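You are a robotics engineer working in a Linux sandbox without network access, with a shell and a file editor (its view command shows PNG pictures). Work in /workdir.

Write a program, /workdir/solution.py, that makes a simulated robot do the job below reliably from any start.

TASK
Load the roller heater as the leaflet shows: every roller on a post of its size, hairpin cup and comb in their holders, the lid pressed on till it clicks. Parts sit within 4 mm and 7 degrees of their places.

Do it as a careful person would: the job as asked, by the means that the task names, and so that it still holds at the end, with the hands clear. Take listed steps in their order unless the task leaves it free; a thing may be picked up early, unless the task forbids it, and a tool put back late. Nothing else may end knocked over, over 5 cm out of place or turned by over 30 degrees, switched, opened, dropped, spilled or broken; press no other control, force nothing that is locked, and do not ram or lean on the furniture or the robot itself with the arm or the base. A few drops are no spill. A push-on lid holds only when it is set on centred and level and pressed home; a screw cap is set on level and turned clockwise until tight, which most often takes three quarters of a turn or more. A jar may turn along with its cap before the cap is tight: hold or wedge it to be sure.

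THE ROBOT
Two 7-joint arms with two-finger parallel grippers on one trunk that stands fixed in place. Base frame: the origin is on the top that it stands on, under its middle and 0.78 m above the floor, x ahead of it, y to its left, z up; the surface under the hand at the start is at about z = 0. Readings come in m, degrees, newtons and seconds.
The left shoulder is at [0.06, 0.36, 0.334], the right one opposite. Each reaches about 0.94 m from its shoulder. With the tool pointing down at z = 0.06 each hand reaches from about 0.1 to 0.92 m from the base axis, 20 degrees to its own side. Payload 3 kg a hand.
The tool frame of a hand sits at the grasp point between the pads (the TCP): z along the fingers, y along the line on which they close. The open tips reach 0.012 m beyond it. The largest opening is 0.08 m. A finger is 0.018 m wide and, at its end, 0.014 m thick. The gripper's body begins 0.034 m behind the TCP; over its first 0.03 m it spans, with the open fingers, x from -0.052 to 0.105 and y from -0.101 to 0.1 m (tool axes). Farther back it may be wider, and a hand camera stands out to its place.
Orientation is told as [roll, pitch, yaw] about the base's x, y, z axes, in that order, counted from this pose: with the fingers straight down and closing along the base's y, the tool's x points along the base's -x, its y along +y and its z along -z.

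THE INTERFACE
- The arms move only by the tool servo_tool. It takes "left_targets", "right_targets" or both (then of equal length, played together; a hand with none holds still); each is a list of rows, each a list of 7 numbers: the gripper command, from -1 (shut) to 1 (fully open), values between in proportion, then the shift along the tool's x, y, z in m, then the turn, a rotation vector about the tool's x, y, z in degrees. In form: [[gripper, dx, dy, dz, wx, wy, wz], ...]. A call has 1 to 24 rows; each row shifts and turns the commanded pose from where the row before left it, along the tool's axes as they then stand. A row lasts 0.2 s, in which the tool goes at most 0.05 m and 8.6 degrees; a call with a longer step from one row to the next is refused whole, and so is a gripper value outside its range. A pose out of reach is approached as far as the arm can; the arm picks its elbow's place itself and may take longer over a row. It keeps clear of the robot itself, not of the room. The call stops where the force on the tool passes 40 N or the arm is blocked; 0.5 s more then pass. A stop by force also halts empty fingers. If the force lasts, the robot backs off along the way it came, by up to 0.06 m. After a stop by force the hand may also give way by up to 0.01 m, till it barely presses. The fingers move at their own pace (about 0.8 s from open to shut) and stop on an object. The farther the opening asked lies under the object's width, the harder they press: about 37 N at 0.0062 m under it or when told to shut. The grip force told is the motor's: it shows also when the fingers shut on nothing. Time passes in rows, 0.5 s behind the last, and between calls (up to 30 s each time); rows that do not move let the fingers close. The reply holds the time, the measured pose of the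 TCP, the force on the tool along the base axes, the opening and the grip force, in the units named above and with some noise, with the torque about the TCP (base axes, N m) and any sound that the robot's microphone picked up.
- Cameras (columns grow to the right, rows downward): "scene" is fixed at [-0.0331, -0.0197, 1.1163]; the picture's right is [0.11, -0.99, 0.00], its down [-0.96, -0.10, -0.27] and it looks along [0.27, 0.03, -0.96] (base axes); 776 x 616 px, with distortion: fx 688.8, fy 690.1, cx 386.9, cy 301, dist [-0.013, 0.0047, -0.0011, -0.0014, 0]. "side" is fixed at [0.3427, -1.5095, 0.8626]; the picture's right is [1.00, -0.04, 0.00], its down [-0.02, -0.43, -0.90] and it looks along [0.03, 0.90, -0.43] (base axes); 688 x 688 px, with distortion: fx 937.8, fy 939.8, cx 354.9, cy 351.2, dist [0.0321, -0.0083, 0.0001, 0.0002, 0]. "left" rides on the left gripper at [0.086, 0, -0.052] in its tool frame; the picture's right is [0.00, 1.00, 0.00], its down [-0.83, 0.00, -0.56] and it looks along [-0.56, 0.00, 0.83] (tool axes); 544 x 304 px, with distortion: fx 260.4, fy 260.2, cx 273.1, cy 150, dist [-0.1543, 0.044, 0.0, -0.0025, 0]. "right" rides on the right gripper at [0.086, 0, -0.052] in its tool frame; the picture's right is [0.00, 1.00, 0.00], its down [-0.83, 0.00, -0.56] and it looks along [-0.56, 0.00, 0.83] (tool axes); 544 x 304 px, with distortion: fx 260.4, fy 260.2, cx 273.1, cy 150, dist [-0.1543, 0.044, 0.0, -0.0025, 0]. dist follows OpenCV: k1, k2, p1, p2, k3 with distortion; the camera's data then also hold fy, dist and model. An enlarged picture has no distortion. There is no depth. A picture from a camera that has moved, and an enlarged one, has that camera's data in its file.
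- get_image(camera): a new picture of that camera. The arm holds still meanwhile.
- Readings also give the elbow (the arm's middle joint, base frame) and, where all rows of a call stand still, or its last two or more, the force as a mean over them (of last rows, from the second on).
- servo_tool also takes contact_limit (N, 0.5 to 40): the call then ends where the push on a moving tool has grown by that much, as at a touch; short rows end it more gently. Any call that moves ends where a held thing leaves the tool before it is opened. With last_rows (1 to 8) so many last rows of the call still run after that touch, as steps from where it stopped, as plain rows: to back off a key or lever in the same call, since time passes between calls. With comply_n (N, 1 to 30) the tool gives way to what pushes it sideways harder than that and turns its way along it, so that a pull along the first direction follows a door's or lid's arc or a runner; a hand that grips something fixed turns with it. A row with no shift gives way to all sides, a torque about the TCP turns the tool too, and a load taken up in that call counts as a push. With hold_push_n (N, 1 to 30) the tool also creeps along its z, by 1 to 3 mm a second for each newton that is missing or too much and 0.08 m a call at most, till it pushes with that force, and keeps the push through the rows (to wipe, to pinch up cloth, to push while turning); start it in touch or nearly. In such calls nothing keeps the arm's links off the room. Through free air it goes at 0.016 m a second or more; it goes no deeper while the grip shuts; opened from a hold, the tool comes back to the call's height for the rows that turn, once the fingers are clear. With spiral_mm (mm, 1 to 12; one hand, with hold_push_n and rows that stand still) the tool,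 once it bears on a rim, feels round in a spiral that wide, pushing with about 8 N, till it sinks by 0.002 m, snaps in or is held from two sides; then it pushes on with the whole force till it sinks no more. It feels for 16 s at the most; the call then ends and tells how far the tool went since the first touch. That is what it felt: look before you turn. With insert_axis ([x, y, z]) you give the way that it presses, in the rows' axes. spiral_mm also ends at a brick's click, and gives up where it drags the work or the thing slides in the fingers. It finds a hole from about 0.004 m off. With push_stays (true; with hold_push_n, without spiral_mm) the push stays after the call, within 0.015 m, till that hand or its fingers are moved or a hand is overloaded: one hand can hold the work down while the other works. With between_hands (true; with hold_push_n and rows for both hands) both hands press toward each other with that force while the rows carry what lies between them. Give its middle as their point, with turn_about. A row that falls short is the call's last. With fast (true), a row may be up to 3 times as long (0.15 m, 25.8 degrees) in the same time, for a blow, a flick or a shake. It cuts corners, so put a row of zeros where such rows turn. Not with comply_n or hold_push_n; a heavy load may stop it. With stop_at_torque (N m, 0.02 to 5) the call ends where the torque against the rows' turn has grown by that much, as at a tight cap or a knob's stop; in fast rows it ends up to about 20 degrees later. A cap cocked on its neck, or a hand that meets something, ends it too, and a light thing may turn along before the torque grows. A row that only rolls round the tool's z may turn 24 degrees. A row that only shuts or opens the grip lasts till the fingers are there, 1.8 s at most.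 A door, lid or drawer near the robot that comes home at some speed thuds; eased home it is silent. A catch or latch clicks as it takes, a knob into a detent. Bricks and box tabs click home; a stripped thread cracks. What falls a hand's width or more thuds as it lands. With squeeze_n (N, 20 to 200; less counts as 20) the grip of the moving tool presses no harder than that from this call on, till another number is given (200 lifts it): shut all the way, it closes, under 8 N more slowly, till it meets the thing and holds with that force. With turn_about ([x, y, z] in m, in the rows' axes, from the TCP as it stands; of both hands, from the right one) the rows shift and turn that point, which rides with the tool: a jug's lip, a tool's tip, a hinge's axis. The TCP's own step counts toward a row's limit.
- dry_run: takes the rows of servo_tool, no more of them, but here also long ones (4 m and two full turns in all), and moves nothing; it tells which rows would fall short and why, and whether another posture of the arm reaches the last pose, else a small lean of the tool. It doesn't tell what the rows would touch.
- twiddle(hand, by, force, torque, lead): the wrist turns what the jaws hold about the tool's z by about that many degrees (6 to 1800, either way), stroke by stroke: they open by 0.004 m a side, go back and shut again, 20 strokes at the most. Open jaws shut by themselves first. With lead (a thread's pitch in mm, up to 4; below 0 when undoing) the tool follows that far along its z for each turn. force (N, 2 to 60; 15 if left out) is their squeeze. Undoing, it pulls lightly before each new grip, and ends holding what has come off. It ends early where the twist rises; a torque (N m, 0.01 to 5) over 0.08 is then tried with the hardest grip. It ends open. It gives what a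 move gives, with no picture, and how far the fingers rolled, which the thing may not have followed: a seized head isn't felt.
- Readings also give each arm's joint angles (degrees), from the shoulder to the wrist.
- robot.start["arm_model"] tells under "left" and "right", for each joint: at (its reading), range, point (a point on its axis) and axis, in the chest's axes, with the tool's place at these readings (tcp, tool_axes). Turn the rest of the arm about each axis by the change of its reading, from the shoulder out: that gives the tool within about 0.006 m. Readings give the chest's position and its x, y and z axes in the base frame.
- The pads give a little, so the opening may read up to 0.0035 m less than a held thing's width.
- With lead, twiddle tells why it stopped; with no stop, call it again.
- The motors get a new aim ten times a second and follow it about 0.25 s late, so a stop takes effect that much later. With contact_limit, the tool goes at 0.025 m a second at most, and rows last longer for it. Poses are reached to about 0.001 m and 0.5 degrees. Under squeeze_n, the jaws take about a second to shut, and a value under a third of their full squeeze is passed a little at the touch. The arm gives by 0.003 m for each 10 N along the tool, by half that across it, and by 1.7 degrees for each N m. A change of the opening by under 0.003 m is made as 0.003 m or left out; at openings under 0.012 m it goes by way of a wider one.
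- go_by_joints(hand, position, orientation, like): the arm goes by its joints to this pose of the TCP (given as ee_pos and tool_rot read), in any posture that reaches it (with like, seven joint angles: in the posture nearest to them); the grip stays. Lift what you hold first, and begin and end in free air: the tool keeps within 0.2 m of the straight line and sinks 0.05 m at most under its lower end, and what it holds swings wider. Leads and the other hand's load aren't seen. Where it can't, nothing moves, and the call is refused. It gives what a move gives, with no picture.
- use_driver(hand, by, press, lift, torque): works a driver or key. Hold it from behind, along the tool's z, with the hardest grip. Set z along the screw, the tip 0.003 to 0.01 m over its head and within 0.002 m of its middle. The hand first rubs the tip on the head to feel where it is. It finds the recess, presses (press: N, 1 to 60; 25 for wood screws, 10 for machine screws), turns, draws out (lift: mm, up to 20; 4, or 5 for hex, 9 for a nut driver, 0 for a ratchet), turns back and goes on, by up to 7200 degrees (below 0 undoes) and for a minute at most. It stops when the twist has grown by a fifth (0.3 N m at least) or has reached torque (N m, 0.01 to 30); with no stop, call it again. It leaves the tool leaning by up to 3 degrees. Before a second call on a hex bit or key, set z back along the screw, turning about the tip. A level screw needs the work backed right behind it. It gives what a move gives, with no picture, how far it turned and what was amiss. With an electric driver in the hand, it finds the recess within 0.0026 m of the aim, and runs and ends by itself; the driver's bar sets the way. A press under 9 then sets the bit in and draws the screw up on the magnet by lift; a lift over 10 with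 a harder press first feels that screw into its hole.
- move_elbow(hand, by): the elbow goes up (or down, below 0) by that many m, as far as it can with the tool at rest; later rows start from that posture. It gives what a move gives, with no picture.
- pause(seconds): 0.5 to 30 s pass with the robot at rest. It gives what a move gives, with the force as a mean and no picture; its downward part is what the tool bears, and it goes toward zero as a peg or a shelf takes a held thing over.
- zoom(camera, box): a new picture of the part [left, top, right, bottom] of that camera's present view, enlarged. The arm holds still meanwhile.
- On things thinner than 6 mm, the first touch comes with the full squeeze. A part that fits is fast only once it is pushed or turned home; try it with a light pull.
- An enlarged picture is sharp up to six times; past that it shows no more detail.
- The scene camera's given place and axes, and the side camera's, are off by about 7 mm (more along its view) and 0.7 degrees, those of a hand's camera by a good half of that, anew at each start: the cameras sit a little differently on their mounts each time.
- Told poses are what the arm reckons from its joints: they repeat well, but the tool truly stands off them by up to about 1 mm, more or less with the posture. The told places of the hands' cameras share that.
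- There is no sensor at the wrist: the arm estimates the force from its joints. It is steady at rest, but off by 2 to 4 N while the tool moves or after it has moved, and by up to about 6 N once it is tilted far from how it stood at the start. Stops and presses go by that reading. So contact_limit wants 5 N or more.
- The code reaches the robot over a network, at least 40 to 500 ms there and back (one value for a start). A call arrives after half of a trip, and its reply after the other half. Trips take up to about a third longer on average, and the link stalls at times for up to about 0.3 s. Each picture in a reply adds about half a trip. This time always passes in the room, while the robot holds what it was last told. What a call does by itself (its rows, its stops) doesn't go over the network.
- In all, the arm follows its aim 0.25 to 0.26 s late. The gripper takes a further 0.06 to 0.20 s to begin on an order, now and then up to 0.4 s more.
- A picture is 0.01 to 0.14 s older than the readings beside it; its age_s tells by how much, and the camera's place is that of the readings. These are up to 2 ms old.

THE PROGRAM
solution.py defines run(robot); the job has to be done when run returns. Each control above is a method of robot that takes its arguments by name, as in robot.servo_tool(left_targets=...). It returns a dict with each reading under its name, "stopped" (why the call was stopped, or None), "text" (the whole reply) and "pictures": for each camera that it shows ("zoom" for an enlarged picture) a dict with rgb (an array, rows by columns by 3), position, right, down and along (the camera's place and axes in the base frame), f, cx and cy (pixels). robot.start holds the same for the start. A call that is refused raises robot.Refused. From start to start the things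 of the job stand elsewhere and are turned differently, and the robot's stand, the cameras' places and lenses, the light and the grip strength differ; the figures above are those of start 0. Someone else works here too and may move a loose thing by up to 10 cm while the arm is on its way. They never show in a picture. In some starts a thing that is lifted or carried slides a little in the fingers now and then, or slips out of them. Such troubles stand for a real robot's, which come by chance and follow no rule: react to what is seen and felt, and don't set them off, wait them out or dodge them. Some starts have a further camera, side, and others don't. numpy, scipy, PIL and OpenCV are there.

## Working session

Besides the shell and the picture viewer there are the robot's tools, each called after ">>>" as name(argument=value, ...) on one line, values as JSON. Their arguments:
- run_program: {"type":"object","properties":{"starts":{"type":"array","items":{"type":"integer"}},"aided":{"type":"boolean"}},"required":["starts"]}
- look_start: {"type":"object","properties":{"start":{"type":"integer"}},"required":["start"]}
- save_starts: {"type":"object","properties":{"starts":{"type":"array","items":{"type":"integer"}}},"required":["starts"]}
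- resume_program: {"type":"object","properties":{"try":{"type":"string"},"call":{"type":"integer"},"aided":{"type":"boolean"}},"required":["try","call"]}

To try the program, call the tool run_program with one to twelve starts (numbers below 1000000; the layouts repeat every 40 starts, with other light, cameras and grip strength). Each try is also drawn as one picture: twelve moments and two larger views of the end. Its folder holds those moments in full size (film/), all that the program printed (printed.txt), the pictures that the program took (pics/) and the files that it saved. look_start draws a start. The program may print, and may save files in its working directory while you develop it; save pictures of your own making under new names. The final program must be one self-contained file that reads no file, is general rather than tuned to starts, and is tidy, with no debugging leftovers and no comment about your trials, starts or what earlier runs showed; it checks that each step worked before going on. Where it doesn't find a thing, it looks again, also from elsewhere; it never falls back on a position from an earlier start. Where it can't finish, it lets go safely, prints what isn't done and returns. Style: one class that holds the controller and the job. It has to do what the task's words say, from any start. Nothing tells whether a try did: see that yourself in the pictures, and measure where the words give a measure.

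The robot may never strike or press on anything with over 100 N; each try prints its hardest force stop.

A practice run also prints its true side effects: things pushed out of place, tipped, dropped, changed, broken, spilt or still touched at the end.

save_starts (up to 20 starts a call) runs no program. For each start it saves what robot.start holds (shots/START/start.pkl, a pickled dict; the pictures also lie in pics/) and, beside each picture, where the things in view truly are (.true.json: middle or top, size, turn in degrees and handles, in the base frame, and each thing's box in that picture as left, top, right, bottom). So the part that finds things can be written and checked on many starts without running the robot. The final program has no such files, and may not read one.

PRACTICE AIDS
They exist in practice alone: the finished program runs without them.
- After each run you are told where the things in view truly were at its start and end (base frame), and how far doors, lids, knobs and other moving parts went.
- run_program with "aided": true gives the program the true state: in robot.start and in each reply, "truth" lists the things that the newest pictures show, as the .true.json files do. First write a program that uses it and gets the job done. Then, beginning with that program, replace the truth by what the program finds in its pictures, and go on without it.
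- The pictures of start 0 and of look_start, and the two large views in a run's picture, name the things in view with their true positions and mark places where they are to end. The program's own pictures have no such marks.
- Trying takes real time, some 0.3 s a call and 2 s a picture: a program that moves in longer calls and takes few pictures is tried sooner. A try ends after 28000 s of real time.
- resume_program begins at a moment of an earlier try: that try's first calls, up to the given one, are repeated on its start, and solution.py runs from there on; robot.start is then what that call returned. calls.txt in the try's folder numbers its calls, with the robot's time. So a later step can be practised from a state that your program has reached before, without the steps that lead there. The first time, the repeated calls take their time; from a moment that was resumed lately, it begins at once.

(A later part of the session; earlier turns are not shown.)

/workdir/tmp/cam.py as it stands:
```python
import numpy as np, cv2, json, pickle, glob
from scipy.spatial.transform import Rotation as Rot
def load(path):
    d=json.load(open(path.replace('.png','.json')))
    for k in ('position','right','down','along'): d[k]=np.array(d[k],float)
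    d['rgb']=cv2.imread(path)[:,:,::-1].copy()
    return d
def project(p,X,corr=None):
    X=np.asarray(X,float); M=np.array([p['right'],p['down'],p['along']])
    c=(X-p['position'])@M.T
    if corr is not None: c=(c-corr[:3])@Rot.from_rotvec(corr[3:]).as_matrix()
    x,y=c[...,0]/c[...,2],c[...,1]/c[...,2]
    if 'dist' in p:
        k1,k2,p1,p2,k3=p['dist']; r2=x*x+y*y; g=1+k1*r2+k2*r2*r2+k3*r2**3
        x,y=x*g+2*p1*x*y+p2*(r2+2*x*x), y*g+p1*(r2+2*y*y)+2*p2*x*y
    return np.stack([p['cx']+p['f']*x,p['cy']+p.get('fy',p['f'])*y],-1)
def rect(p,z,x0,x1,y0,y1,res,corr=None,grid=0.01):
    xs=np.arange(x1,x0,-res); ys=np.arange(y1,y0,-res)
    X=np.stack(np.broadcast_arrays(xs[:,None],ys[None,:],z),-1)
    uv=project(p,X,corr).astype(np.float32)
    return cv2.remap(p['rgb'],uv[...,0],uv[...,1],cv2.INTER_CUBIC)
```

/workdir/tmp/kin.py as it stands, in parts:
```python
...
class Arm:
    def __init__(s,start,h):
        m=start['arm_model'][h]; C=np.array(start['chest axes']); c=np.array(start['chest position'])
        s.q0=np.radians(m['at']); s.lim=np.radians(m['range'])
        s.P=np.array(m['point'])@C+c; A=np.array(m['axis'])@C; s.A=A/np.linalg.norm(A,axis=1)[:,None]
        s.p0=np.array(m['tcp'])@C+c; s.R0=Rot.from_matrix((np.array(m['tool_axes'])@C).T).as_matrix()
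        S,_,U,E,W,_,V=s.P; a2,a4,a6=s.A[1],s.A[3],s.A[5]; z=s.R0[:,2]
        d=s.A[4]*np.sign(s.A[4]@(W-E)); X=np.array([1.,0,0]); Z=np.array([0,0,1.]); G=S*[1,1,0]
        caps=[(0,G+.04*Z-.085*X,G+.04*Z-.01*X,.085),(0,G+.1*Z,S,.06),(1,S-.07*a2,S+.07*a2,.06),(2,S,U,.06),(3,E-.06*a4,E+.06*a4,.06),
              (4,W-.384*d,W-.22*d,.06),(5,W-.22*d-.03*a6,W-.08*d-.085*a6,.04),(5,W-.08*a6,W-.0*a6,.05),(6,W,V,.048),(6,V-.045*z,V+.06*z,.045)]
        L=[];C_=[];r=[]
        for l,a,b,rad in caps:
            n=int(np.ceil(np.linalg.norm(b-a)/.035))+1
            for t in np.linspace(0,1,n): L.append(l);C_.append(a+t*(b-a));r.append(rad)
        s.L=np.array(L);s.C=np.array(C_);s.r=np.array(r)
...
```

View /workdir/tmp/m0.png

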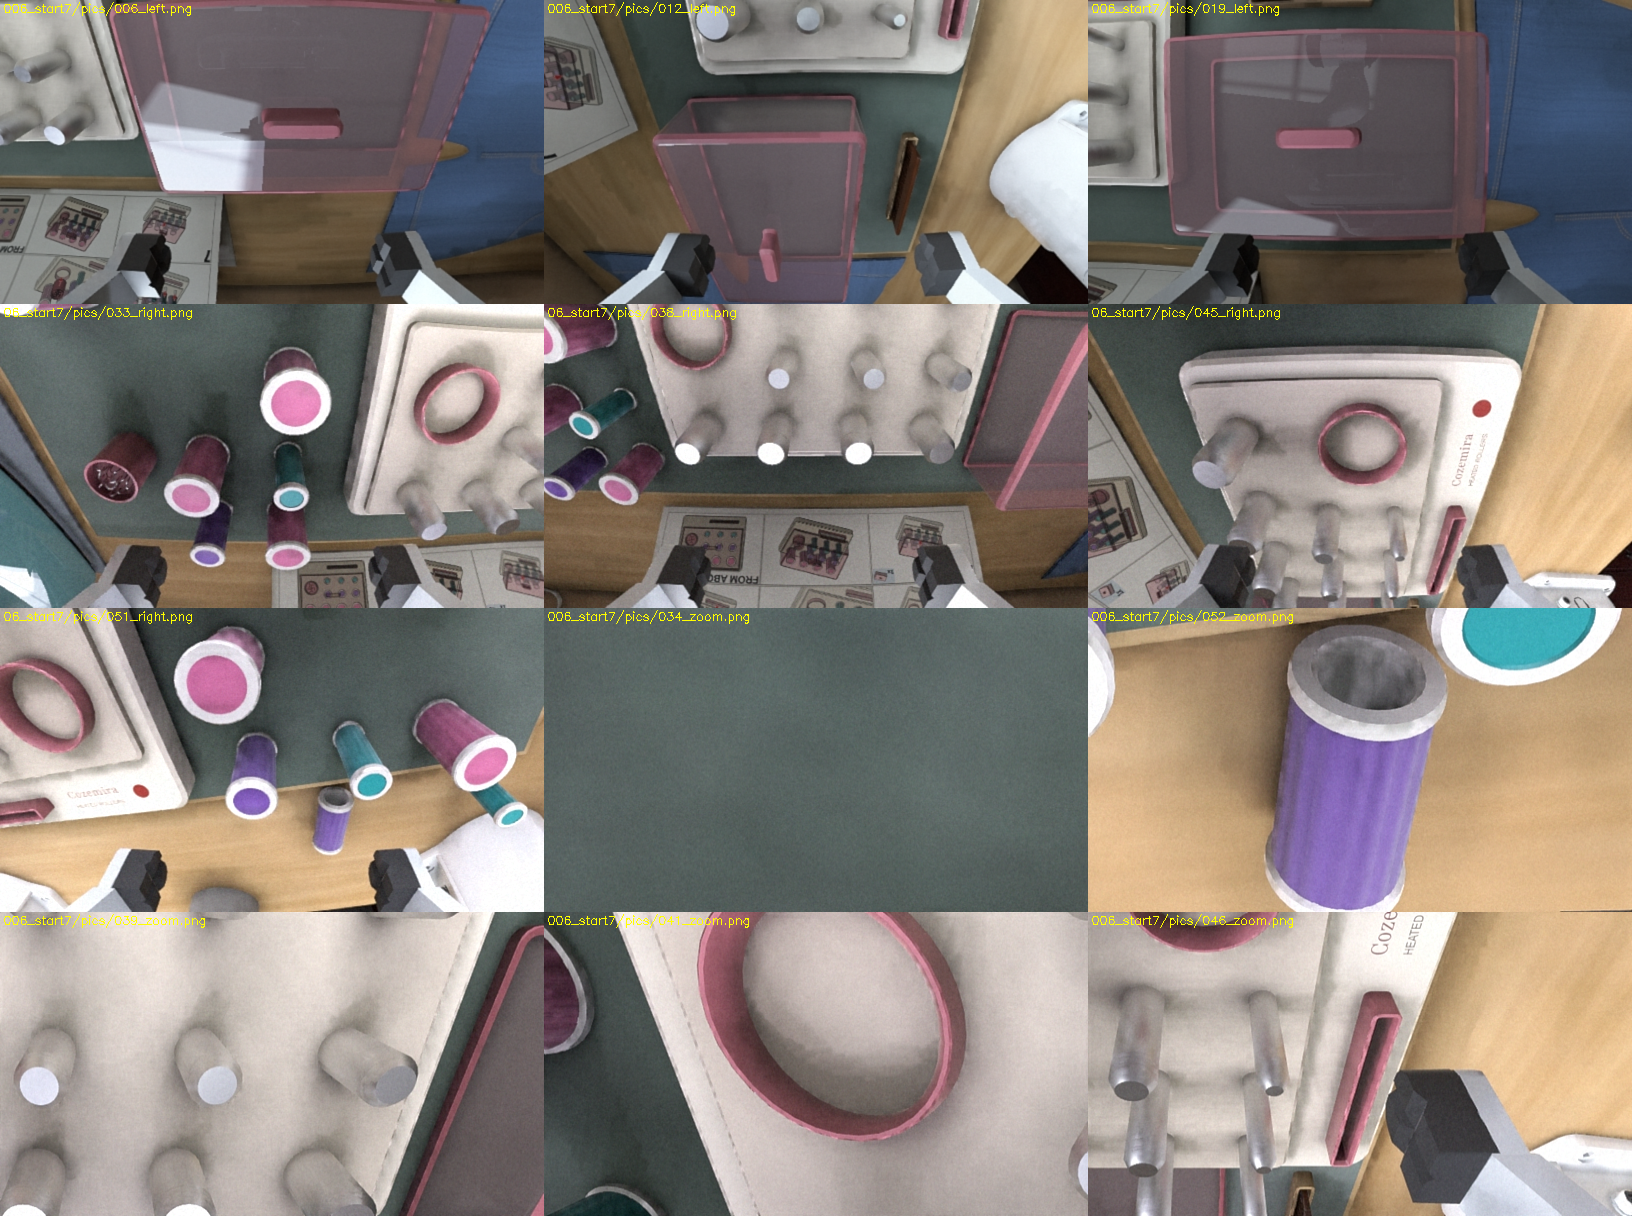

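```bash
mkdir -p /workdir/src; cd /workdir; cat > src/a_head.py <<'EOF'
"""Load the roller heater: rollers on their posts, cup and comb in their holders, lid pressed on."""
from itertools import product
from types import SimpleNamespace

import cv2
import numpy as np
from scipy.spatial.distance import cdist
from scipy.spatial.transform import Rotation

HANDS = ("right", "left")
OTHER = {"right": "left", "left": "right"}
X, Y, Z = np.eye(3)
DOWN = np.diag([-1.0, 1.0, -1.0])
PARK = np.radians([-35, -25, 0, 115, 0, 90, -35])
READY = np.radians([20, -25, 0, 130, 0, 65, 20])

# Sizes in m. A thing's frame sits in the middle of its body, with z toward its top.
HALF = {
    "large": np.array([0.020, 0.020, 0.031]),
    "medium": np.array([0.016, 0.016, 0.031]),
    "small": np.array([0.0125, 0.0125, 0.031]),
    "cup": np.array([0.0225, 0.0225, 0.023]),
    "comb": np.array([0.0025, 0.060, 0.020]),
    "lid": np.array([0.083, 0.131, 0.0425]),
}
ROLLERS = ("large", "medium", "small")
HANDLE = np.array([0.007, 0.030, 0.010])
MAT_TOP = 0.009

# The heater's frame sits in the middle of its foot, with x toward the large posts.
BASE = np.array([0.110, 0.140, 0.034])
DECK_AT, DECK = np.array([0.022, 0.0]), np.array([0.0785, 0.1265, 0.041])
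POST_TOP = 0.085
POST_RADIUS = {"large": 0.012, "medium": 0.009, "small": 0.0063}
SEATS = {
    "large": [(0.072, y, 0.041) for y in (0.093, 0.031, -0.031, -0.093)],
    "medium": [(0.018, y, 0.041) for y in (0.093, 0.036, -0.021)],
    "small": [(-0.033, y, 0.041) for y in (0.093, 0.036, -0.021)],
    "cup": [(-0.008, -0.086, 0.041)],
    "comb": [(-0.085, 0.045, 0.034)],
    "lid": [(0.022, 0.0, 0.034)],
}


class Setback(Exception):
    """A step did not go as planned; the job looks again and starts that step anew."""


# ---------------------------------------------------------------- geometry

def turn(axis, angle):
    """Rotation matrices about a unit axis, for one angle or an array of them."""
    k = np.cross(np.eye(3), axis)
    angle = np.asarray(angle, float)[..., None, None]
    return np.eye(3) + np.sin(angle) * k + (1 - np.cos(angle)) * (k @ k)


def apply(rot, vec):
    return (rot @ vec[..., None])[..., 0]


def back(rot):
    return rot.swapaxes(-1, -2)


def dot(a, b):
    return (a * b).sum(-1)


def unit(vec):
    return vec / (np.linalg.norm(vec, axis=-1, keepdims=True) + 1e-12)


def pose(place, rot=np.eye(3)):
    out = np.eye(4)
    out[:3, :3], out[:3, 3] = rot, place
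    return out


def spun(degrees, axis=Z):
    return pose(np.zeros(3), turn(axis, np.radians(degrees)))


def moved(frame, shift):
    return pose(shift) @ frame


def place_points(frame, points):
    return np.asarray(points) @ back(frame[..., :3, :3]) + frame[..., None, :3, 3]


def rotvec(rot):
    return Rotation.from_matrix(rot).as_rotvec()


def apart(a, b):
    """Distance in m and angle in degrees between two frames."""
    return np.linalg.norm(a[:3, 3] - b[:3, 3]), np.degrees(np.linalg.norm(rotvec(a[:3, :3].T @ b[:3, :3])))


def between(a, b, part):
    rot = a[:3, :3] @ Rotation.from_rotvec(part * rotvec(a[:3, :3].T @ b[:3, :3])).as_matrix()
    return pose(a[:3, 3] + part * (b[:3, 3] - a[:3, 3]), rot)


def along_axis(place, axis):
    """A frame with z along the axis and y level."""
    side = unit(np.cross(Z, axis)) if abs(axis[2]) < 0.999 else Y
    side = unit(side - axis * (side @ axis))
    return pose(place, np.column_stack([np.cross(side, axis), side, axis]))


def gap(centres, radii, solids):
    """Least distance from each set of spheres to the solids (frame, half sizes, whether round)."""
    least = np.full(centres.shape[:-2], 1.0)
    for frame, half, is_round in solids:
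        d = np.abs((centres - frame[:3, 3]) @ frame[:3, :3])
        if is_round:
            d[..., 0], d[..., 1] = np.hypot(d[..., 0], d[..., 1]), -1.0
        d -= half
        out = np.maximum(d, 0)
        least = np.minimum(least, (np.sqrt(dot(out, out)) + np.minimum(d.max(-1), 0) - radii).min(-1))
    return least


def sphere_gap(centres, radii, others, other_radii):
    d = cdist(centres.reshape(-1, 3), others) - other_radii
    return (d.min(1).reshape(centres.shape[:-1]) - radii).min(-1)


def hand_spheres(opening):
    """The gripper with its camera and fingers as spheres (x, y, z, radius) in the tool's frame."""
    body = [(x, y, -0.045, 0.010) for x in (-0.01, 0.01) for y in np.linspace(-0.091, 0.091, 14)]
    body += [(0, y, -0.076, 0.028) for y in np.linspace(-0.074, 0.074, 8)]
    body += [(-0.041, y, z, 0.012) for y in (-0.008, 0.008) for z in (-0.057, -0.073)]
    body += [(0.087, 0, -0.053, 0.019), (0.065, 0, -0.07, 0.01), (0.045, 0, -0.082, 0.01), (0, -0.062, -0.122, 0.026)]
    finger = ((0.007, 0.006), (0.008, -0.002), (0.012, -0.010), (0.018, -0.019), (0.021, -0.028))
    body += [(x, side * (opening / 2 + y), z, 0.0065) for x in (-0.004, 0.004) for side in (-1, 1) for y, z in finger]
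    return np.array(body)


def thing_spheres(kind):
    half = HALF[kind]
    radius = min(half.min(), 0.02)
    steps = [np.linspace(radius - h, h - radius, int(np.ceil((h - radius) / max(radius, 0.005))) + 1) for h in half]
    return np.array([(*at, radius) for at in product(*steps)])


def thing_solids(kind, frame):
    solids = [(frame, HALF[kind], kind not in ("comb", "lid"))]
    if kind == "lid":
        solids.append((frame @ pose(Z * (HALF[kind][2] + HANDLE[2])), HANDLE, False))
    return solids


def block(frame, at, half_x, half_y, top, is_round=False):
    """A solid that rises from the frame's plane."""
    return frame @ pose([at[0], at[1], top / 2]), np.array([half_x, half_y, top / 2]), is_round


# ---------------------------------------------------------------- the arms

def make_arm(start, hand):
    """Joint axes of an arm in the base frame, and spheres that cover its links."""
    model, chest, origin = start["arm_model"][hand], np.array(start["chest axes"]), np.array(start["chest position"])
    arm = SimpleNamespace(q0=np.radians(model["at"]), limits=np.radians(model["range"]),
                          points=np.array(model["point"]) @ chest + origin, axes=unit(np.array(model["axis"]) @ chest))
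    arm.tool = pose(np.array(model["tcp"]) @ chest + origin,
                    Rotation.from_matrix((np.array(model["tool_axes"]) @ chest).T).as_matrix())
    shoulder, _, upper, elbow, wrist, _, flange = arm.points
    a2, a4, a6, ahead = arm.axes[1], arm.axes[3], arm.axes[5], arm.tool[:3, 2]
    fore = arm.axes[4] * np.sign(arm.axes[4] @ (wrist - elbow))
    foot = shoulder * [1, 1, 0]
    rods = [(0, foot + 0.04 * Z - 0.085 * X, foot + 0.04 * Z - 0.01 * X, 0.085), (0, foot + 0.1 * Z, shoulder, 0.06),
            (1, shoulder - 0.07 * a2, shoulder + 0.07 * a2, 0.06), (2, shoulder, upper, 0.06),
            (3, elbow - 0.06 * a4, elbow + 0.06 * a4, 0.06), (4, wrist - 0.384 * fore, wrist - 0.22 * fore, 0.06),
            (5, wrist - 0.22 * fore - 0.03 * a6, wrist - 0.08 * fore - 0.085 * a6, 0.04),
            (5, wrist - 0.08 * a6, wrist, 0.05), (6, wrist, flange, 0.048),
            (6, flange - 0.045 * ahead, flange + 0.06 * ahead, 0.045)]
    balls = [(link, a + t * (b - a), radius) for link, a, b, radius in rods
             for t in np.linspace(0, 1, int(np.ceil(np.linalg.norm(b - a) / 0.045)) + 1)]
    arm.link, arm.centres, arm.radii = (np.array(column) for column in zip(*balls))
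    return arm


def link_frames(arm, q):
    frames = [np.broadcast_to(np.eye(4), q.shape[:-1] + (4, 4))]
    for i in range(7):
        step = frames[0].copy()
        step[..., :3, :3] = turn(arm.axes[i], q[..., i] - arm.q0[i])
        step[..., :3, 3] = arm.points[i] - step[..., :3, :3] @ arm.points[i]
        frames.append(frames[-1] @ step)
    return np.stack(frames, -3)


def tool_pose(arm, q):
    return link_frames(arm, q)[..., 7, :, :] @ arm.tool


def follow(arm, q, goal):
    """The postures passed when the tool goes straight to the goal with the least joint motion."""
    begin = tool_pose(arm, q)
    distance, angle = apart(begin, goal)
    path = [q]
    for part in np.linspace(0, 1, int(max(distance / 0.02, angle / 6)) + 2)[1:]:
        aim = between(begin, goal, part)
        for _ in range(3):
            frames = link_frames(arm, q)
            now = frames[7] @ arm.tool
            axes = apply(frames[:7, :3, :3], arm.axes)
            levers = now[:3, 3] - apply(frames[:7, :3, :3], arm.points) - frames[:7, :3, 3]
            jacobian = np.hstack([np.cross(axes, levers), axes]).T
            error = np.r_[aim[:3, 3] - now[:3, 3], rotvec(aim[:3, :3] @ now[:3, :3].T)]
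            q = q + jacobian.T @ np.linalg.solve(jacobian @ jacobian.T + 1e-5 * np.eye(6), error)
        if limit_room(arm, q) < 0.03 or np.abs(q - path[-1]).max() > 0.5:
            return None
        path.append(q)
    return np.array(path)


def limit_room(arm, q):
    return np.minimum(q - arm.limits[:, 0], arm.limits[:, 1] - q).min(-1)


def swing(axis, a, b):
    """The angle about the axis that takes a toward b."""
    a, b = (v - axis * dot(v, axis)[..., None] for v in (a, b))
    return np.arctan2(dot(axis, np.cross(a, b)), dot(a, b))


def two_swings(outer, inner, a, b, sign):
    """The angles about two crossing axes that take a to b; not a number where there are none."""
    k, normal = outer @ inner, np.cross(outer, inner)
    alpha = (k * dot(inner, a) - dot(outer, b)) / (k * k - 1)
    beta = (k * dot(outer, b) - dot(inner, a)) / (k * k - 1)
    rest = (dot(a, a) - alpha ** 2 - beta ** 2 - 2 * alpha * beta * k) / (normal @ normal)
    gamma = sign * np.sqrt(np.where(rest >= 0, rest, np.nan))
    middle = alpha[..., None] * outer + beta[..., None] * inner + gamma[..., None] * normal
    return swing(outer, middle, b), swing(inner, a, middle)


def postures(arm, goal):
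    """All postures that put the tool at the goal, sampled along the last joint."""
    shoulder, _, _, elbow, wrist, _, flange = arm.points
    d7 = np.linspace(arm.limits[6, 0] + 0.12, arm.limits[6, 1] - 0.12, 64) - arm.q0[6]
    rot, undo = goal[:3, :3] @ arm.tool[:3, :3].T, turn(arm.axes[6], -d7)
    wrist_rot = rot @ undo
    reach = shoulder - goal[:3, 3] - (undo @ (wrist - flange) + flange - arm.tool[:3, 3]) @ rot.T
    fore, upper = wrist - elbow, shoulder - elbow
    cosine = (fore @ fore + upper @ upper - dot(reach, reach)) / (2 * np.linalg.norm(fore) * np.linalg.norm(upper))
    bend = swing(arm.axes[3], fore, upper)
    d4 = bend - np.sign(bend) * np.arccos(np.where(np.abs(cosine) <= 1, cosine, np.nan))
    elbow_rot = turn(arm.axes[3], d4)
    found = []
    for wrist_sign, shoulder_sign in product((1, -1), repeat=2):
        d5, d6 = two_swings(arm.axes[4], arm.axes[5], apply(back(wrist_rot), reach), back(elbow_rot) @ upper - fore,
                            wrist_sign)
        whole = wrist_rot @ back(elbow_rot @ turn(arm.axes[4], d5) @ turn(arm.axes[5], d6))
        d1, d2 = two_swings(arm.axes[0], arm.axes[1], np.tile(arm.axes[2], (len(d7), 1)), whole @ arm.axes[2],
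                            shoulder_sign)
        rest = back(turn(arm.axes[0], d1) @ turn(arm.axes[1], d2)) @ whole
        found.append(np.column_stack([d1, d2, swing(arm.axes[2], arm.axes[1], rest @ arm.axes[1]), d4, d5, d6, d7]))
    middle = arm.limits.mean(1)
    q = (np.vstack(found) + arm.q0 - middle + np.pi) % (2 * np.pi) - np.pi + middle
    q = q[np.isfinite(q).all(1)]
    return q[limit_room(arm, q) > 0.05]


EOF
cat > tmp/t1.py <<'EOF'
import sys,json,pickle; exec(open('src/a_head.py').read())
st=pickle.load(open('shots/7/start.pkl','rb')); a=make_arm(st,'right')
print(np.degrees(a.limits)); 
T=tool_pose(a,a.q0+.2); q=postures(a,T); print(len(q),np.abs(tool_pose(a,q)-T).max())
print(turn(Z,.3)@X, tool_pose(a,READY), len(a.radii),len(hand_spheres(.04)),[len(thing_spheres(k)) for k in HALF])
for s in range(40):
    th=json.load(open(f'shots/{s}/pics/000_scene.true.json'))['things']
    H=[t for t in th if t['name']=='roller heater'][0]; c=np.array(H['centre'])
    out=[]
    for t in th:
        if 'hair roller' in t['name']:
            d=np.array(t['centre'])-c
            if t['tilt']>5 or abs(t['foot_top_z'][0]-.009)>.002 or d[1]<-.35: out.append(f"{t['name'][0]}({t['centre'][0]:.2f},{t['centre'][1]:.2f}){'L%d'%t['yaw'] if t['tilt']>5 else ''}")
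    g=lambda n:[np.round(np.array(t['centre'])-c,3)[:2].tolist() for t in th if t['name']==n]
    print(s,c[:2],H['yaw'],' '.join(out),g('leaflet'),g('iron heat dial'))
EOF
python3 tmp/t1.py
```

```text
[[-164.  164.]
 [ -99.   99.]
 [-164.  164.]
 [   6.  174.]
 [-164.  164.]
 [ -33.  179.]
 [-209.  119.]]
45 6.831625681397169e-05
[0.95533649 0.29552021 0.        ] [[-0.9865861  -0.00483871  0.16317002  0.48858902]
 [ 0.0049298   0.99822155  0.05940905 -0.20404645]
 [-0.16316729  0.05941654 -0.98480765  0.44713535]
 [ 0.          0.          0.          1.        ]] 50 64 [2, 2, 3, 8, 65, 105]
0 [0.343 0.102] -89.0 m(0.17,-0.18)L92 m(0.22,-0.33) s(0.17,-0.24)L-88 [[0.317, -0.012]] [[0.152, -0.537]]
1 [ 0.345 -0.01 ] -90.0 l(0.19,-0.39) l(0.17,-0.26)L-86 [[0.315, 0.0]] [[0.15, -0.525]]
2 [0.345 0.09 ] -90.0 m(0.16,-0.06)L89 m(0.34,-0.34) s(0.20,0.01) s(0.20,-0.20) [] [[0.15, -0.525]]
3 [0.342 0.095] -90.0 m(0.17,-0.05)L92 m(0.23,-0.34) s(0.32,-0.34) s(0.18,-0.25)L-88 [[0.318, -0.005]] [[0.153, -0.53]]
4 [0.283 0.048] -90.0 m(0.31,-0.38) s(0.25,-0.38) [] [[0.162, -0.533]]
5 [0.345 0.14 ] -90.0 l(0.16,-0.21)L96 m(0.16,0.11)L-84 s(0.32,-0.29) s(0.17,-0.09)L-89 [] [[0.15, -0.525]]
6 [0.345 0.04 ] -90.0 m(0.17,-0.16)L-98 m(0.33,-0.39) m(0.45,-0.39) s(0.40,-0.39) s(0.18,-0.08)L91 [[0.315, 0.0]] [[0.15, -0.525]]
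7 [0.345 0.09 ] -90.0 m(0.17,-0.16)L80 s(0.20,-0.30) [[0.315, 0.0]] [[0.15, -0.525]]
8 [0.352 0.099] -90.0 m(0.20,-0.03) m(0.26,-0.34) s(0.19,-0.24)L90 s(0.40,-0.32) [[0.308, -0.009]] [[0.143, -0.534]]
9 [0.345 0.04 ] -90.0 l(0.26,-0.40) m(0.16,-0.20)L-79 s(0.16,-0.27)L84 [[0.315, 0.0]] [[0.15, -0.525]]
10 [0.345 0.09 ] -90.0 l(0.17,-0.19)L100 m(0.17,-0.27)L79 s(0.20,0.03) [[0.315, 0.0]] []
11 [0.345 0.14 ] -90.0 m(0.17,0.24)L-87 m(0.17,-0.16)L-80 s(0.34,-0.29) [[0.315, 0.0]] [[0.15, -0.525]]
12 [0.345 0.09 ] -90.0 l(0.30,-0.35) m(0.18,-0.25)L93 m(0.17,-0.16)L93 [] [[0.15, -0.525]]
13 [0.341 0.098] -90.0 m(0.17,-0.04)L99 m(0.36,-0.33) m(0.17,-0.27)L85 s(0.27,-0.34) [[0.319, -0.008]] [[0.154, -0.533]]
14 [0.322 0.05 ] -93.0 m(0.20,-0.38) m(0.28,-0.38) [[0.338, -0.01]] [[0.173, -0.535]]
15 [ 0.348 -0.001] -90.0 s(0.20,-0.22) [[0.312, -0.009]] [[0.147, -0.534]]
16 [0.345 0.09 ] -90.0 l(0.16,-0.06)L-105 m(0.17,-0.18)L-87 s(0.25,-0.33) [[0.315, 0.0]] [[0.15, -0.525]]
17 [0.345 0.09 ] -90.0 m(0.15,-0.17) s(0.29,-0.34) [] [[0.15, -0.525]]
18 [0.345 0.09 ] -90.0 l(0.29,-0.35) m(0.36,-0.34) s(0.15,-0.07) s(0.18,-0.26)L-92 [[0.315, 0.0]] [[0.15, -0.525]]
19 [0.345 0.09 ] -90.0 l(0.25,-0.34) m(0.17,-0.24)L80 m(0.42,-0.34) s(0.17,0.08)L-93 [[0.315, 0.0]] [[0.15, -0.525]]
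20 [0.345 0.09 ] -90.0 m(0.24,-0.34) s(0.20,-0.12) [[0.315, 0.0]] [[0.15, -0.525]]
21 [0.295 0.04 ] -90.0 l(0.27,-0.33) s(0.19,-0.39) s(0.15,-0.19) [[0.315, 0.0]] [[0.15, -0.525]]
22 [0.295 0.04 ] -90.0 l(0.11,-0.22)L85 s(0.12,-0.09)L91 [[0.315, 0.0]] [[0.15, -0.525]]
23 [0.291 0.   ] -89.0  [[0.369, -0.01]] [[0.204, -0.535]]
24 [ 0.345 -0.01 ] -90.0 m(0.17,-0.12)L93 m(0.36,-0.45) s(0.20,-0.37) s(0.18,-0.28)L-96 [[0.315, 0.0]] [[0.15, -0.525]]
25 [0.345 0.09 ] -90.0 l(0.19,-0.31)L93 s(0.20,-0.07) [[0.315, 0.0]] [[0.15, -0.525]]
26 [ 0.345 -0.01 ] -90.0 m(0.17,-0.23)L-91 m(0.45,-0.44) s(0.20,-0.40) s(0.31,-0.44) s(0.20,-0.35) [[0.315, 0.0]] [[0.15, -0.525]]
27 [ 0.345 -0.01 ] -90.0 m(0.37,-0.44) s(0.17,-0.28)L-96 s(0.17,-0.12)L90 [[0.315, 0.0]] [[0.15, -0.525]]
28 [0.345 0.14 ] -90.0 m(0.17,-0.11)L-87 m(0.36,-0.29) s(0.17,-0.02)L-90 [[0.315, 0.0]] [[0.15, -0.525]]
29 [0.345 0.09 ] -90.0 m(0.39,-0.34) s(0.20,-0.04) s(0.32,-0.34) [[0.328, -0.001]] [[0.15, -0.525]]
30 [ 0.345 -0.01 ] -90.0 l(0.16,-0.19)L84 m(0.17,-0.26)L-101 m(0.37,-0.44) s(0.44,-0.43) s(0.20,-0.08) [[0.315, 0.0]] [[0.15, -0.525]]
31 [0.353 0.097] -90.0 m(0.19,-0.29)L-87 s(0.17,-0.10) s(0.35,-0.33) [[0.307, -0.007]] [[0.142, -0.532]]
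32 [0.345 0.09 ] -90.0 m(0.17,0.07)L-97 m(0.31,-0.35) s(0.17,-0.09)L-91 s(0.18,0.01)L-91 [[0.315, 0.0]] []
33 [0.345 0.09 ] -90.0 m(0.23,-0.34) m(0.16,-0.26)L83 s(0.17,-0.04)L-92 s(0.30,-0.35) [[0.315, 0.0]] [[0.15, -0.525]]
34 [0.348 0.095] -90.0 l(0.16,-0.19)L90 l(0.17,-0.00)L85 m(0.18,-0.27)L90 m(0.41,-0.34) s(0.31,-0.34) [[0.312, -0.005]] [[0.147, -0.53]]
35 [ 0.345 -0.01 ] -90.0 m(0.17,-0.18)L102 m(0.37,-0.44) s(0.26,-0.43) s(0.20,-0.35) [[0.315, 0.0]] [[0.15, -0.525]]
36 [0.331 0.001] -92.0 s(0.27,-0.42) [[0.329, -0.011]] [[0.164, -0.536]]
37 [0.345 0.09 ] -90.0 l(0.16,-0.15)L-87 m(0.17,0.07)L-94 m(0.45,-0.33) s(0.29,-0.34) s(0.17,-0.05)L84 [[0.315, 0.0]] [[0.15, -0.525]]
38 [ 0.345 -0.01 ] -90.0 m(0.17,-0.23)L-85 m(0.16,-0.07)L89 s(0.33,-0.43) s(0.45,-0.44) [[0.315, 0.0]] [[0.15, -0.525]]
39 [0.345 0.09 ] -90.0 m(0.41,-0.34) s(0.20,-0.02) s(0.20,0.15) [[0.315, 0.0]] [[0.15, -0.525]]
```

```bash
cd /workdir; cat > src/c_motion.py <<'EOF'
class RollerLoader:
    """Finds the heater and its parts, plans clear arm motions and loads the parts one by one."""

    def __init__(self, robot):
        self.robot = robot
        self.state = dict(robot.start)
        self.arms = {hand: make_arm(robot.start, hand) for hand in HANDS}
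        self.opening = {hand: 0.08 for hand in HANDS}
        self.load = {hand: None for hand in HANDS}
        self.heater = None
        self.mat = None
        self.things = []
        self.random = np.random.default_rng(0)

    # ------------------------------------------------------------ readings and plain moves

    def joints(self, hand):
        return np.radians(self.state[hand + "_joint angles"])

    def tool(self, hand):
        rot = Rotation.from_euler("xyz", self.state[hand + "_tool_rot"], degrees=True).as_matrix()
        return pose(self.state[hand + "_ee_pos"], rot @ DOWN)

    def width(self, hand):
        return self.state[hand + "_gripper_width"]

    def call(self, control, **arguments):
        try:
            reply = getattr(self.robot, control)(**arguments)
        except self.robot.Refused as refusal:
            raise Setback(f"{control} was refused: {refusal}") from None
        self.state.update(reply)
        return reply

    def rows(self, hand, goals, step):
        """Rows that take the tool straight to each of the goals in turn."""
        grip = float(np.clip(self.opening[hand] / 0.04 - 1, -1, 1))
        rows, now = [], self.tool(hand)
        for goal in goals:
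            distance, angle = apart(now, goal)
            begin, count = now, int(max(distance / step, angle / 6)) + 1
            for i in range(count):
                aim = between(begin, goal, (i + 1) / count)
                change = np.linalg.inv(now) @ aim
                rows.append([grip, *change[:3, 3].tolist(), *np.degrees(rotvec(change[:3, :3])).tolist()])
                now = aim
        return rows

    def servo(self, hand, goal, step=0.025, **options):
        """Moves the tool straight to the goal; tells why it stopped, or None."""
        rows = self.rows(hand, [goal], step)
        for i in range(0, len(rows), 24):
            stopped = self.call("servo_tool", **{hand + "_targets": rows[i:i + 24]}, **options)["stopped"]
            if stopped:
                return stopped
        return None

    def move(self, hand, goal, step=0.025, **options):
        """A straight move that has to arrive."""
        stopped = self.servo(hand, goal, step, **options)
        distance, angle = apart(self.tool(hand), goal)
        if stopped or distance > 0.004 or angle > 2.5:
            raise Setback(f"the {hand} hand ended {distance * 1000:.0f} mm from its goal ({stopped})")

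    def settle(self, hand, goal):
        """Brings the tool to the goal as exactly as it will go."""
        for _ in range(3):
            distance, angle = apart(self.tool(hand), goal)
            if distance < 0.0005 and angle < 0.3:
                return
            self.move(hand, goal)

    def grip(self, hand, opening, **options):
        self.opening[hand] = opening
        self.call("servo_tool", **{hand + "_targets": self.rows(hand, [self.tool(hand)], 1.0)}, **options)

    def reachable(self, hand, goals):
        return "fall short" not in self.call("dry_run", **{hand + "_targets": self.rows(hand, goals, 0.04)[:24]})["text"]

    # ------------------------------------------------------------ clearance

    def solids(self, without=(), tall=True):
        """Everything that stands in the room, but for the given things and what the hands hold."""
        held = [load.thing for load in self.load.values() if load]
        solids = [block(self.heater, (0, 0), *BASE), block(self.heater, DECK_AT, *DECK),
                  block(self.heater, SEATS["cup"][0], 0.028, 0.028, RING_TOP, True),
                  block(self.heater, SEATS["comb"][0], 0.007, 0.064, SLOT_TOP)]
        for kind, radius in POST_RADIUS.items():
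            solids += [block(self.heater, seat, radius, radius, POST_TOP, True) for seat in SEATS[kind]]
        for thing in self.things:
            if not any(thing is other for other in [*without, *held]):
                solids += thing_solids(thing.kind, thing.frame)
        if tall:
            # The leaflet leans back behind the mat, and the iron stands beside it.
            sheet = self.mat @ pose([0.18, 0, -MAT_TOP]) @ spun(15, Y) @ pose([0.05, 0, 0.13])
            solids += [(sheet, np.array([0.05, 0.5, 0.145]), False), block(self.mat, (0.08, -0.6), 0.16, 0.13, 0.085),
                       block(self.mat, (0.08, -0.6), 0.16, 0.1, 0.16)]
        return solids

    def floor(self):
        """The table and the mat, a little sunk so that fingers may come close to them."""
        return [(pose([0, 0, -1.008]), np.array([3.0, 3.0, 1.0]), False),
                (self.mat @ pose([0, 0, -0.058]), np.array([MAT[0], MAT[1], 0.05]), False)]

    def body(self, hand, q, opening, load=None):
        """Spheres over the arm, the hand and its load: centres, radii and the links they ride on."""
        arm = self.arms[hand]
        frames = link_frames(arm, q)
        balls = hand_spheres(opening)
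        if load:
            extra = thing_spheres(load.thing.kind)
            balls = np.vstack([balls, np.column_stack([place_points(load.grip, extra[:, :3]), extra[:, 3]])])
        links = frames[..., arm.link, :, :]
        centres = np.concatenate([apply(links[..., :3, :3], arm.centres) + links[..., :3, 3],
                                  place_points(frames[..., 7, :, :] @ arm.tool, balls[:, :3])], -2)
        return centres, np.r_[arm.radii, balls[:, 3]], np.r_[arm.link, np.full(len(balls), 7)]

    def clearance(self, hand, q, solids, load=None, opening=None, other_q=None, arm_only=False):
        """For each posture, the least gap to the solids, to the mast, to the other arm and to itself."""
        other = OTHER[hand]
        centres, radii, link = self.body(hand, q, self.opening[hand] if opening is None else opening, load)
        mate, mate_radii, mate_link = self.body(other, self.joints(other) if other_q is None else other_q, 0.08)
        outer, end = link >= 3, link >= 6
        exposed = outer & (link < 7) if arm_only else outer
        fixed = np.vstack([mate, MAST[:, :3]]), np.r_[mate_radii + 0.01 * (mate_link == 0), MAST[:, 3]]
        gaps = [gap(centres[:, exposed], radii[exposed], solids),
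                sphere_gap(centres[:, exposed], radii[exposed], *fixed),
                sphere_gap(centres[:, end], radii[end], MAST[:, :3], MAST[:, 3]),
                sphere_gap(centres[:, end], radii[end], centres[0, link == 0], radii[link == 0])]
        upper = (link == 1) | (link == 2)
        own = np.linalg.norm(centres[:, end, None] - centres[:, None, upper], axis=-1) - radii[end, None] - radii[upper]
        return np.minimum(np.min(gaps, 0), own.min((1, 2)))

    def hand_gap(self, tools, opening, solids):
        balls = hand_spheres(opening)
        centres = place_points(tools, balls[:, :3])
        return np.minimum(gap(centres, balls[:, 3], solids), sphere_gap(centres, balls[:, 3], MAST[:, :3], MAST[:, 3]))

    def approach(self, hand, goal, above, solids, other_q=None, near=None):
        """The best posture at the pose above from which the tool can go straight to the goal, with its cost."""
        arm = self.arms[hand]
        q = postures(arm, goal)
        if not len(q):
            return None
        room = self.clearance(hand, q, solids, opening=0.04, other_q=other_q, arm_only=True)
        cost = (np.abs(q - (READY if near is None else near)) @ EFFORT + 3 * np.maximum(0, 0.25 - limit_room(arm, q))
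                + 60 * np.maximum(0, 0.04 - room))
        for i in [i for i in np.argsort(cost) if room[i] > 0.0][:4]:
            path = follow(arm, q[i], above)
            if path is not None and self.clearance(hand, path, solids, None, 0.04, other_q, True).min() > 0.0:
                return SimpleNamespace(hand=hand, goal=goal, above=above, q=path[-1], low=q[i], cost=cost[i], room=room[i])
        return None

    # ------------------------------------------------------------ moves through free air

    def route(self, hand, goal):
        """Postures by which the arm gets to the goal posture without touching anything."""
        arm, load, begin = self.arms[hand], self.load[hand], self.joints(hand)
        solids = self.solids() + self.floor()
        need = min(0.02, self.clearance(hand, np.array([begin, goal]), solids, load).min() - 0.003)

        def lifted(q, height):
            path = follow(arm, q, moved(tool_pose(arm, q), height * Z))
            return q if path is None else path[-1]

        def clear(stops):
            legs = [np.linspace(a, b, int(np.abs(b - a).max() / 0.05) + 2) for a, b in zip([begin] + stops, stops)]
            return all(self.clearance(hand, leg, solids, load).min() >= need and upright(leg) for leg in legs)

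        def upright(leg):
            if not load or load.thing.kind in ROLLERS:
                return True
            return (tool_pose(arm, leg) @ load.grip)[:, 2, 2].min() > np.cos(np.radians(25))

        def choices():
            yield [goal]
            for height in (0.03, 0.06, 0.12):
                yield [lifted((begin + goal) / 2, height), goal]
            for height in (0.05, 0.12):
                yield [lifted(begin, height), lifted(goal, height), goal]
            yield [READY, goal]
            first, last = lifted(begin, 0.1), lifted(goal, 0.1)
            yield [first, READY, last, goal]
            for _ in range(80):
                via = (first + last + READY) / 3 + self.random.normal(0, 0.45, 7)
                yield [first, np.clip(via, arm.limits[:, 0] + 0.1, arm.limits[:, 1] - 0.1), last, goal]

        for stops in choices():
            if clear(stops):
                return stops
        raise Setback(f"no clear way for the {hand} arm")

    def travel(self, hand, goal):
        """Takes the arm to a posture, in legs short enough for the robot to go straight by its joints."""
        arm = self.arms[hand]
        if np.abs(goal - self.joints(hand)).max() < 0.03:
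            return
        stops = self.route(hand, goal)
        while stops:
            begin, end = self.joints(hand), stops[0]
            trace = tool_pose(arm, np.linspace(begin, end, 15))[:, :3, 3]
            bulge = np.linalg.norm(trace - np.linspace(trace[0], trace[-1], 15), axis=1).max()
            if bulge > 0.17 or trace[:, 2].min() < min(trace[0, 2], trace[-1, 2]) - 0.04:
                stops.insert(0, (begin + end) / 2)
                continue
            aim = tool_pose(arm, stops.pop(0))
            angles = Rotation.from_matrix(aim[:3, :3] @ DOWN).as_euler("xyz", degrees=True)
            reply = self.call("go_by_joints", hand=hand, position=aim[:3, 3].tolist(), orientation=angles.tolist(),
                              like=np.degrees(end).tolist())
            if reply["stopped"] or apart(self.tool(hand), aim)[0] > 0.02:
                raise Setback(f"the {hand} arm was stopped on its way ({reply['stopped']})")
            self.check_load(hand)

    def check_load(self, hand):
        load = self.load[hand]
        if load and self.width(hand) < load.width - max(0.0025, 0.3 * load.width):
            self.load[hand] = None
            raise Setback(f"the {load.thing.kind} part slipped out of the {hand} hand")

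EOF
python3 - <<'EOF'
s=open('/workdir/src/a_head.py').read()
s=s.replace("READY = np.radians([20, -25, 0, 130, 0, 65, 20])\n","""READY = np.radians([20, -15, 0, 140, 0, 50, -10])
EFFORT = np.array([0.3, 0.3, 0.7, 0.1, 0.9, 0.2, 0.3])
MAST = np.array([(0, 0, 0.03, 0.055), (0.055, 0, 0.1, 0.03), (0, 0, 0.1, 0.035)]
                + [(0.03 - 0.3 * z, 0, z, 0.03) for z in np.arange(0.14, 0.7, 0.04)])
""")
s=s.replace("MAT_TOP = 0.009\n","MAT, MAT_TOP = np.array([0.150, 0.450]), 0.009\n")
s=s.replace("POST_TOP = 0.085\n","POST_TOP, RING_TOP, SLOT_TOP = 0.085, 0.053, 0.048\n")
open('/workdir/src/a_head.py','w').write(s)
EOF
cat > tmp/t2.py <<'EOF'
import sys; sys.path.insert(0,'tmp')
from cam import *
out=[]
for s in (7,0,16,25):
    p=load(f'shots/{s}/pics/000_scene.png'); th=json.load(open(f'shots/{s}/pics/000_scene.true.json'))['things']
    c=[t for t in th if t['name']=='roller heater'][0]['centre']
    im=rect(p,0.009,c[0]-.3,c[0]+.35,c[1]-.7,c[1]+.6,.0015)
    for y in np.arange(-.6,.6,.05):
        u=int((.6-y)/.0015); cv2.line(im,(u,230),(u,236),(255,255,0),1); cv2.putText(im,'%d'%round(y*100),(u-8,248),0,.3,(255,255,0))
    for x in np.arange(-.25,.35,.05):
        v=int((.35-x)/.0015); cv2.line(im,(520,v),(526,v),(255,255,0),1); cv2.putText(im,'%d'%round(x*100),(528,v+3),0,.3,(255,255,0))
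    out.append(im)
cv2.imwrite('tmp/m0.png',np.vstack([np.hstack(out[:2]),np.hstack(out[2:])])[:,:,::-1])
EOF
python3 tmp/t2.py
```

```text
(no output)
```

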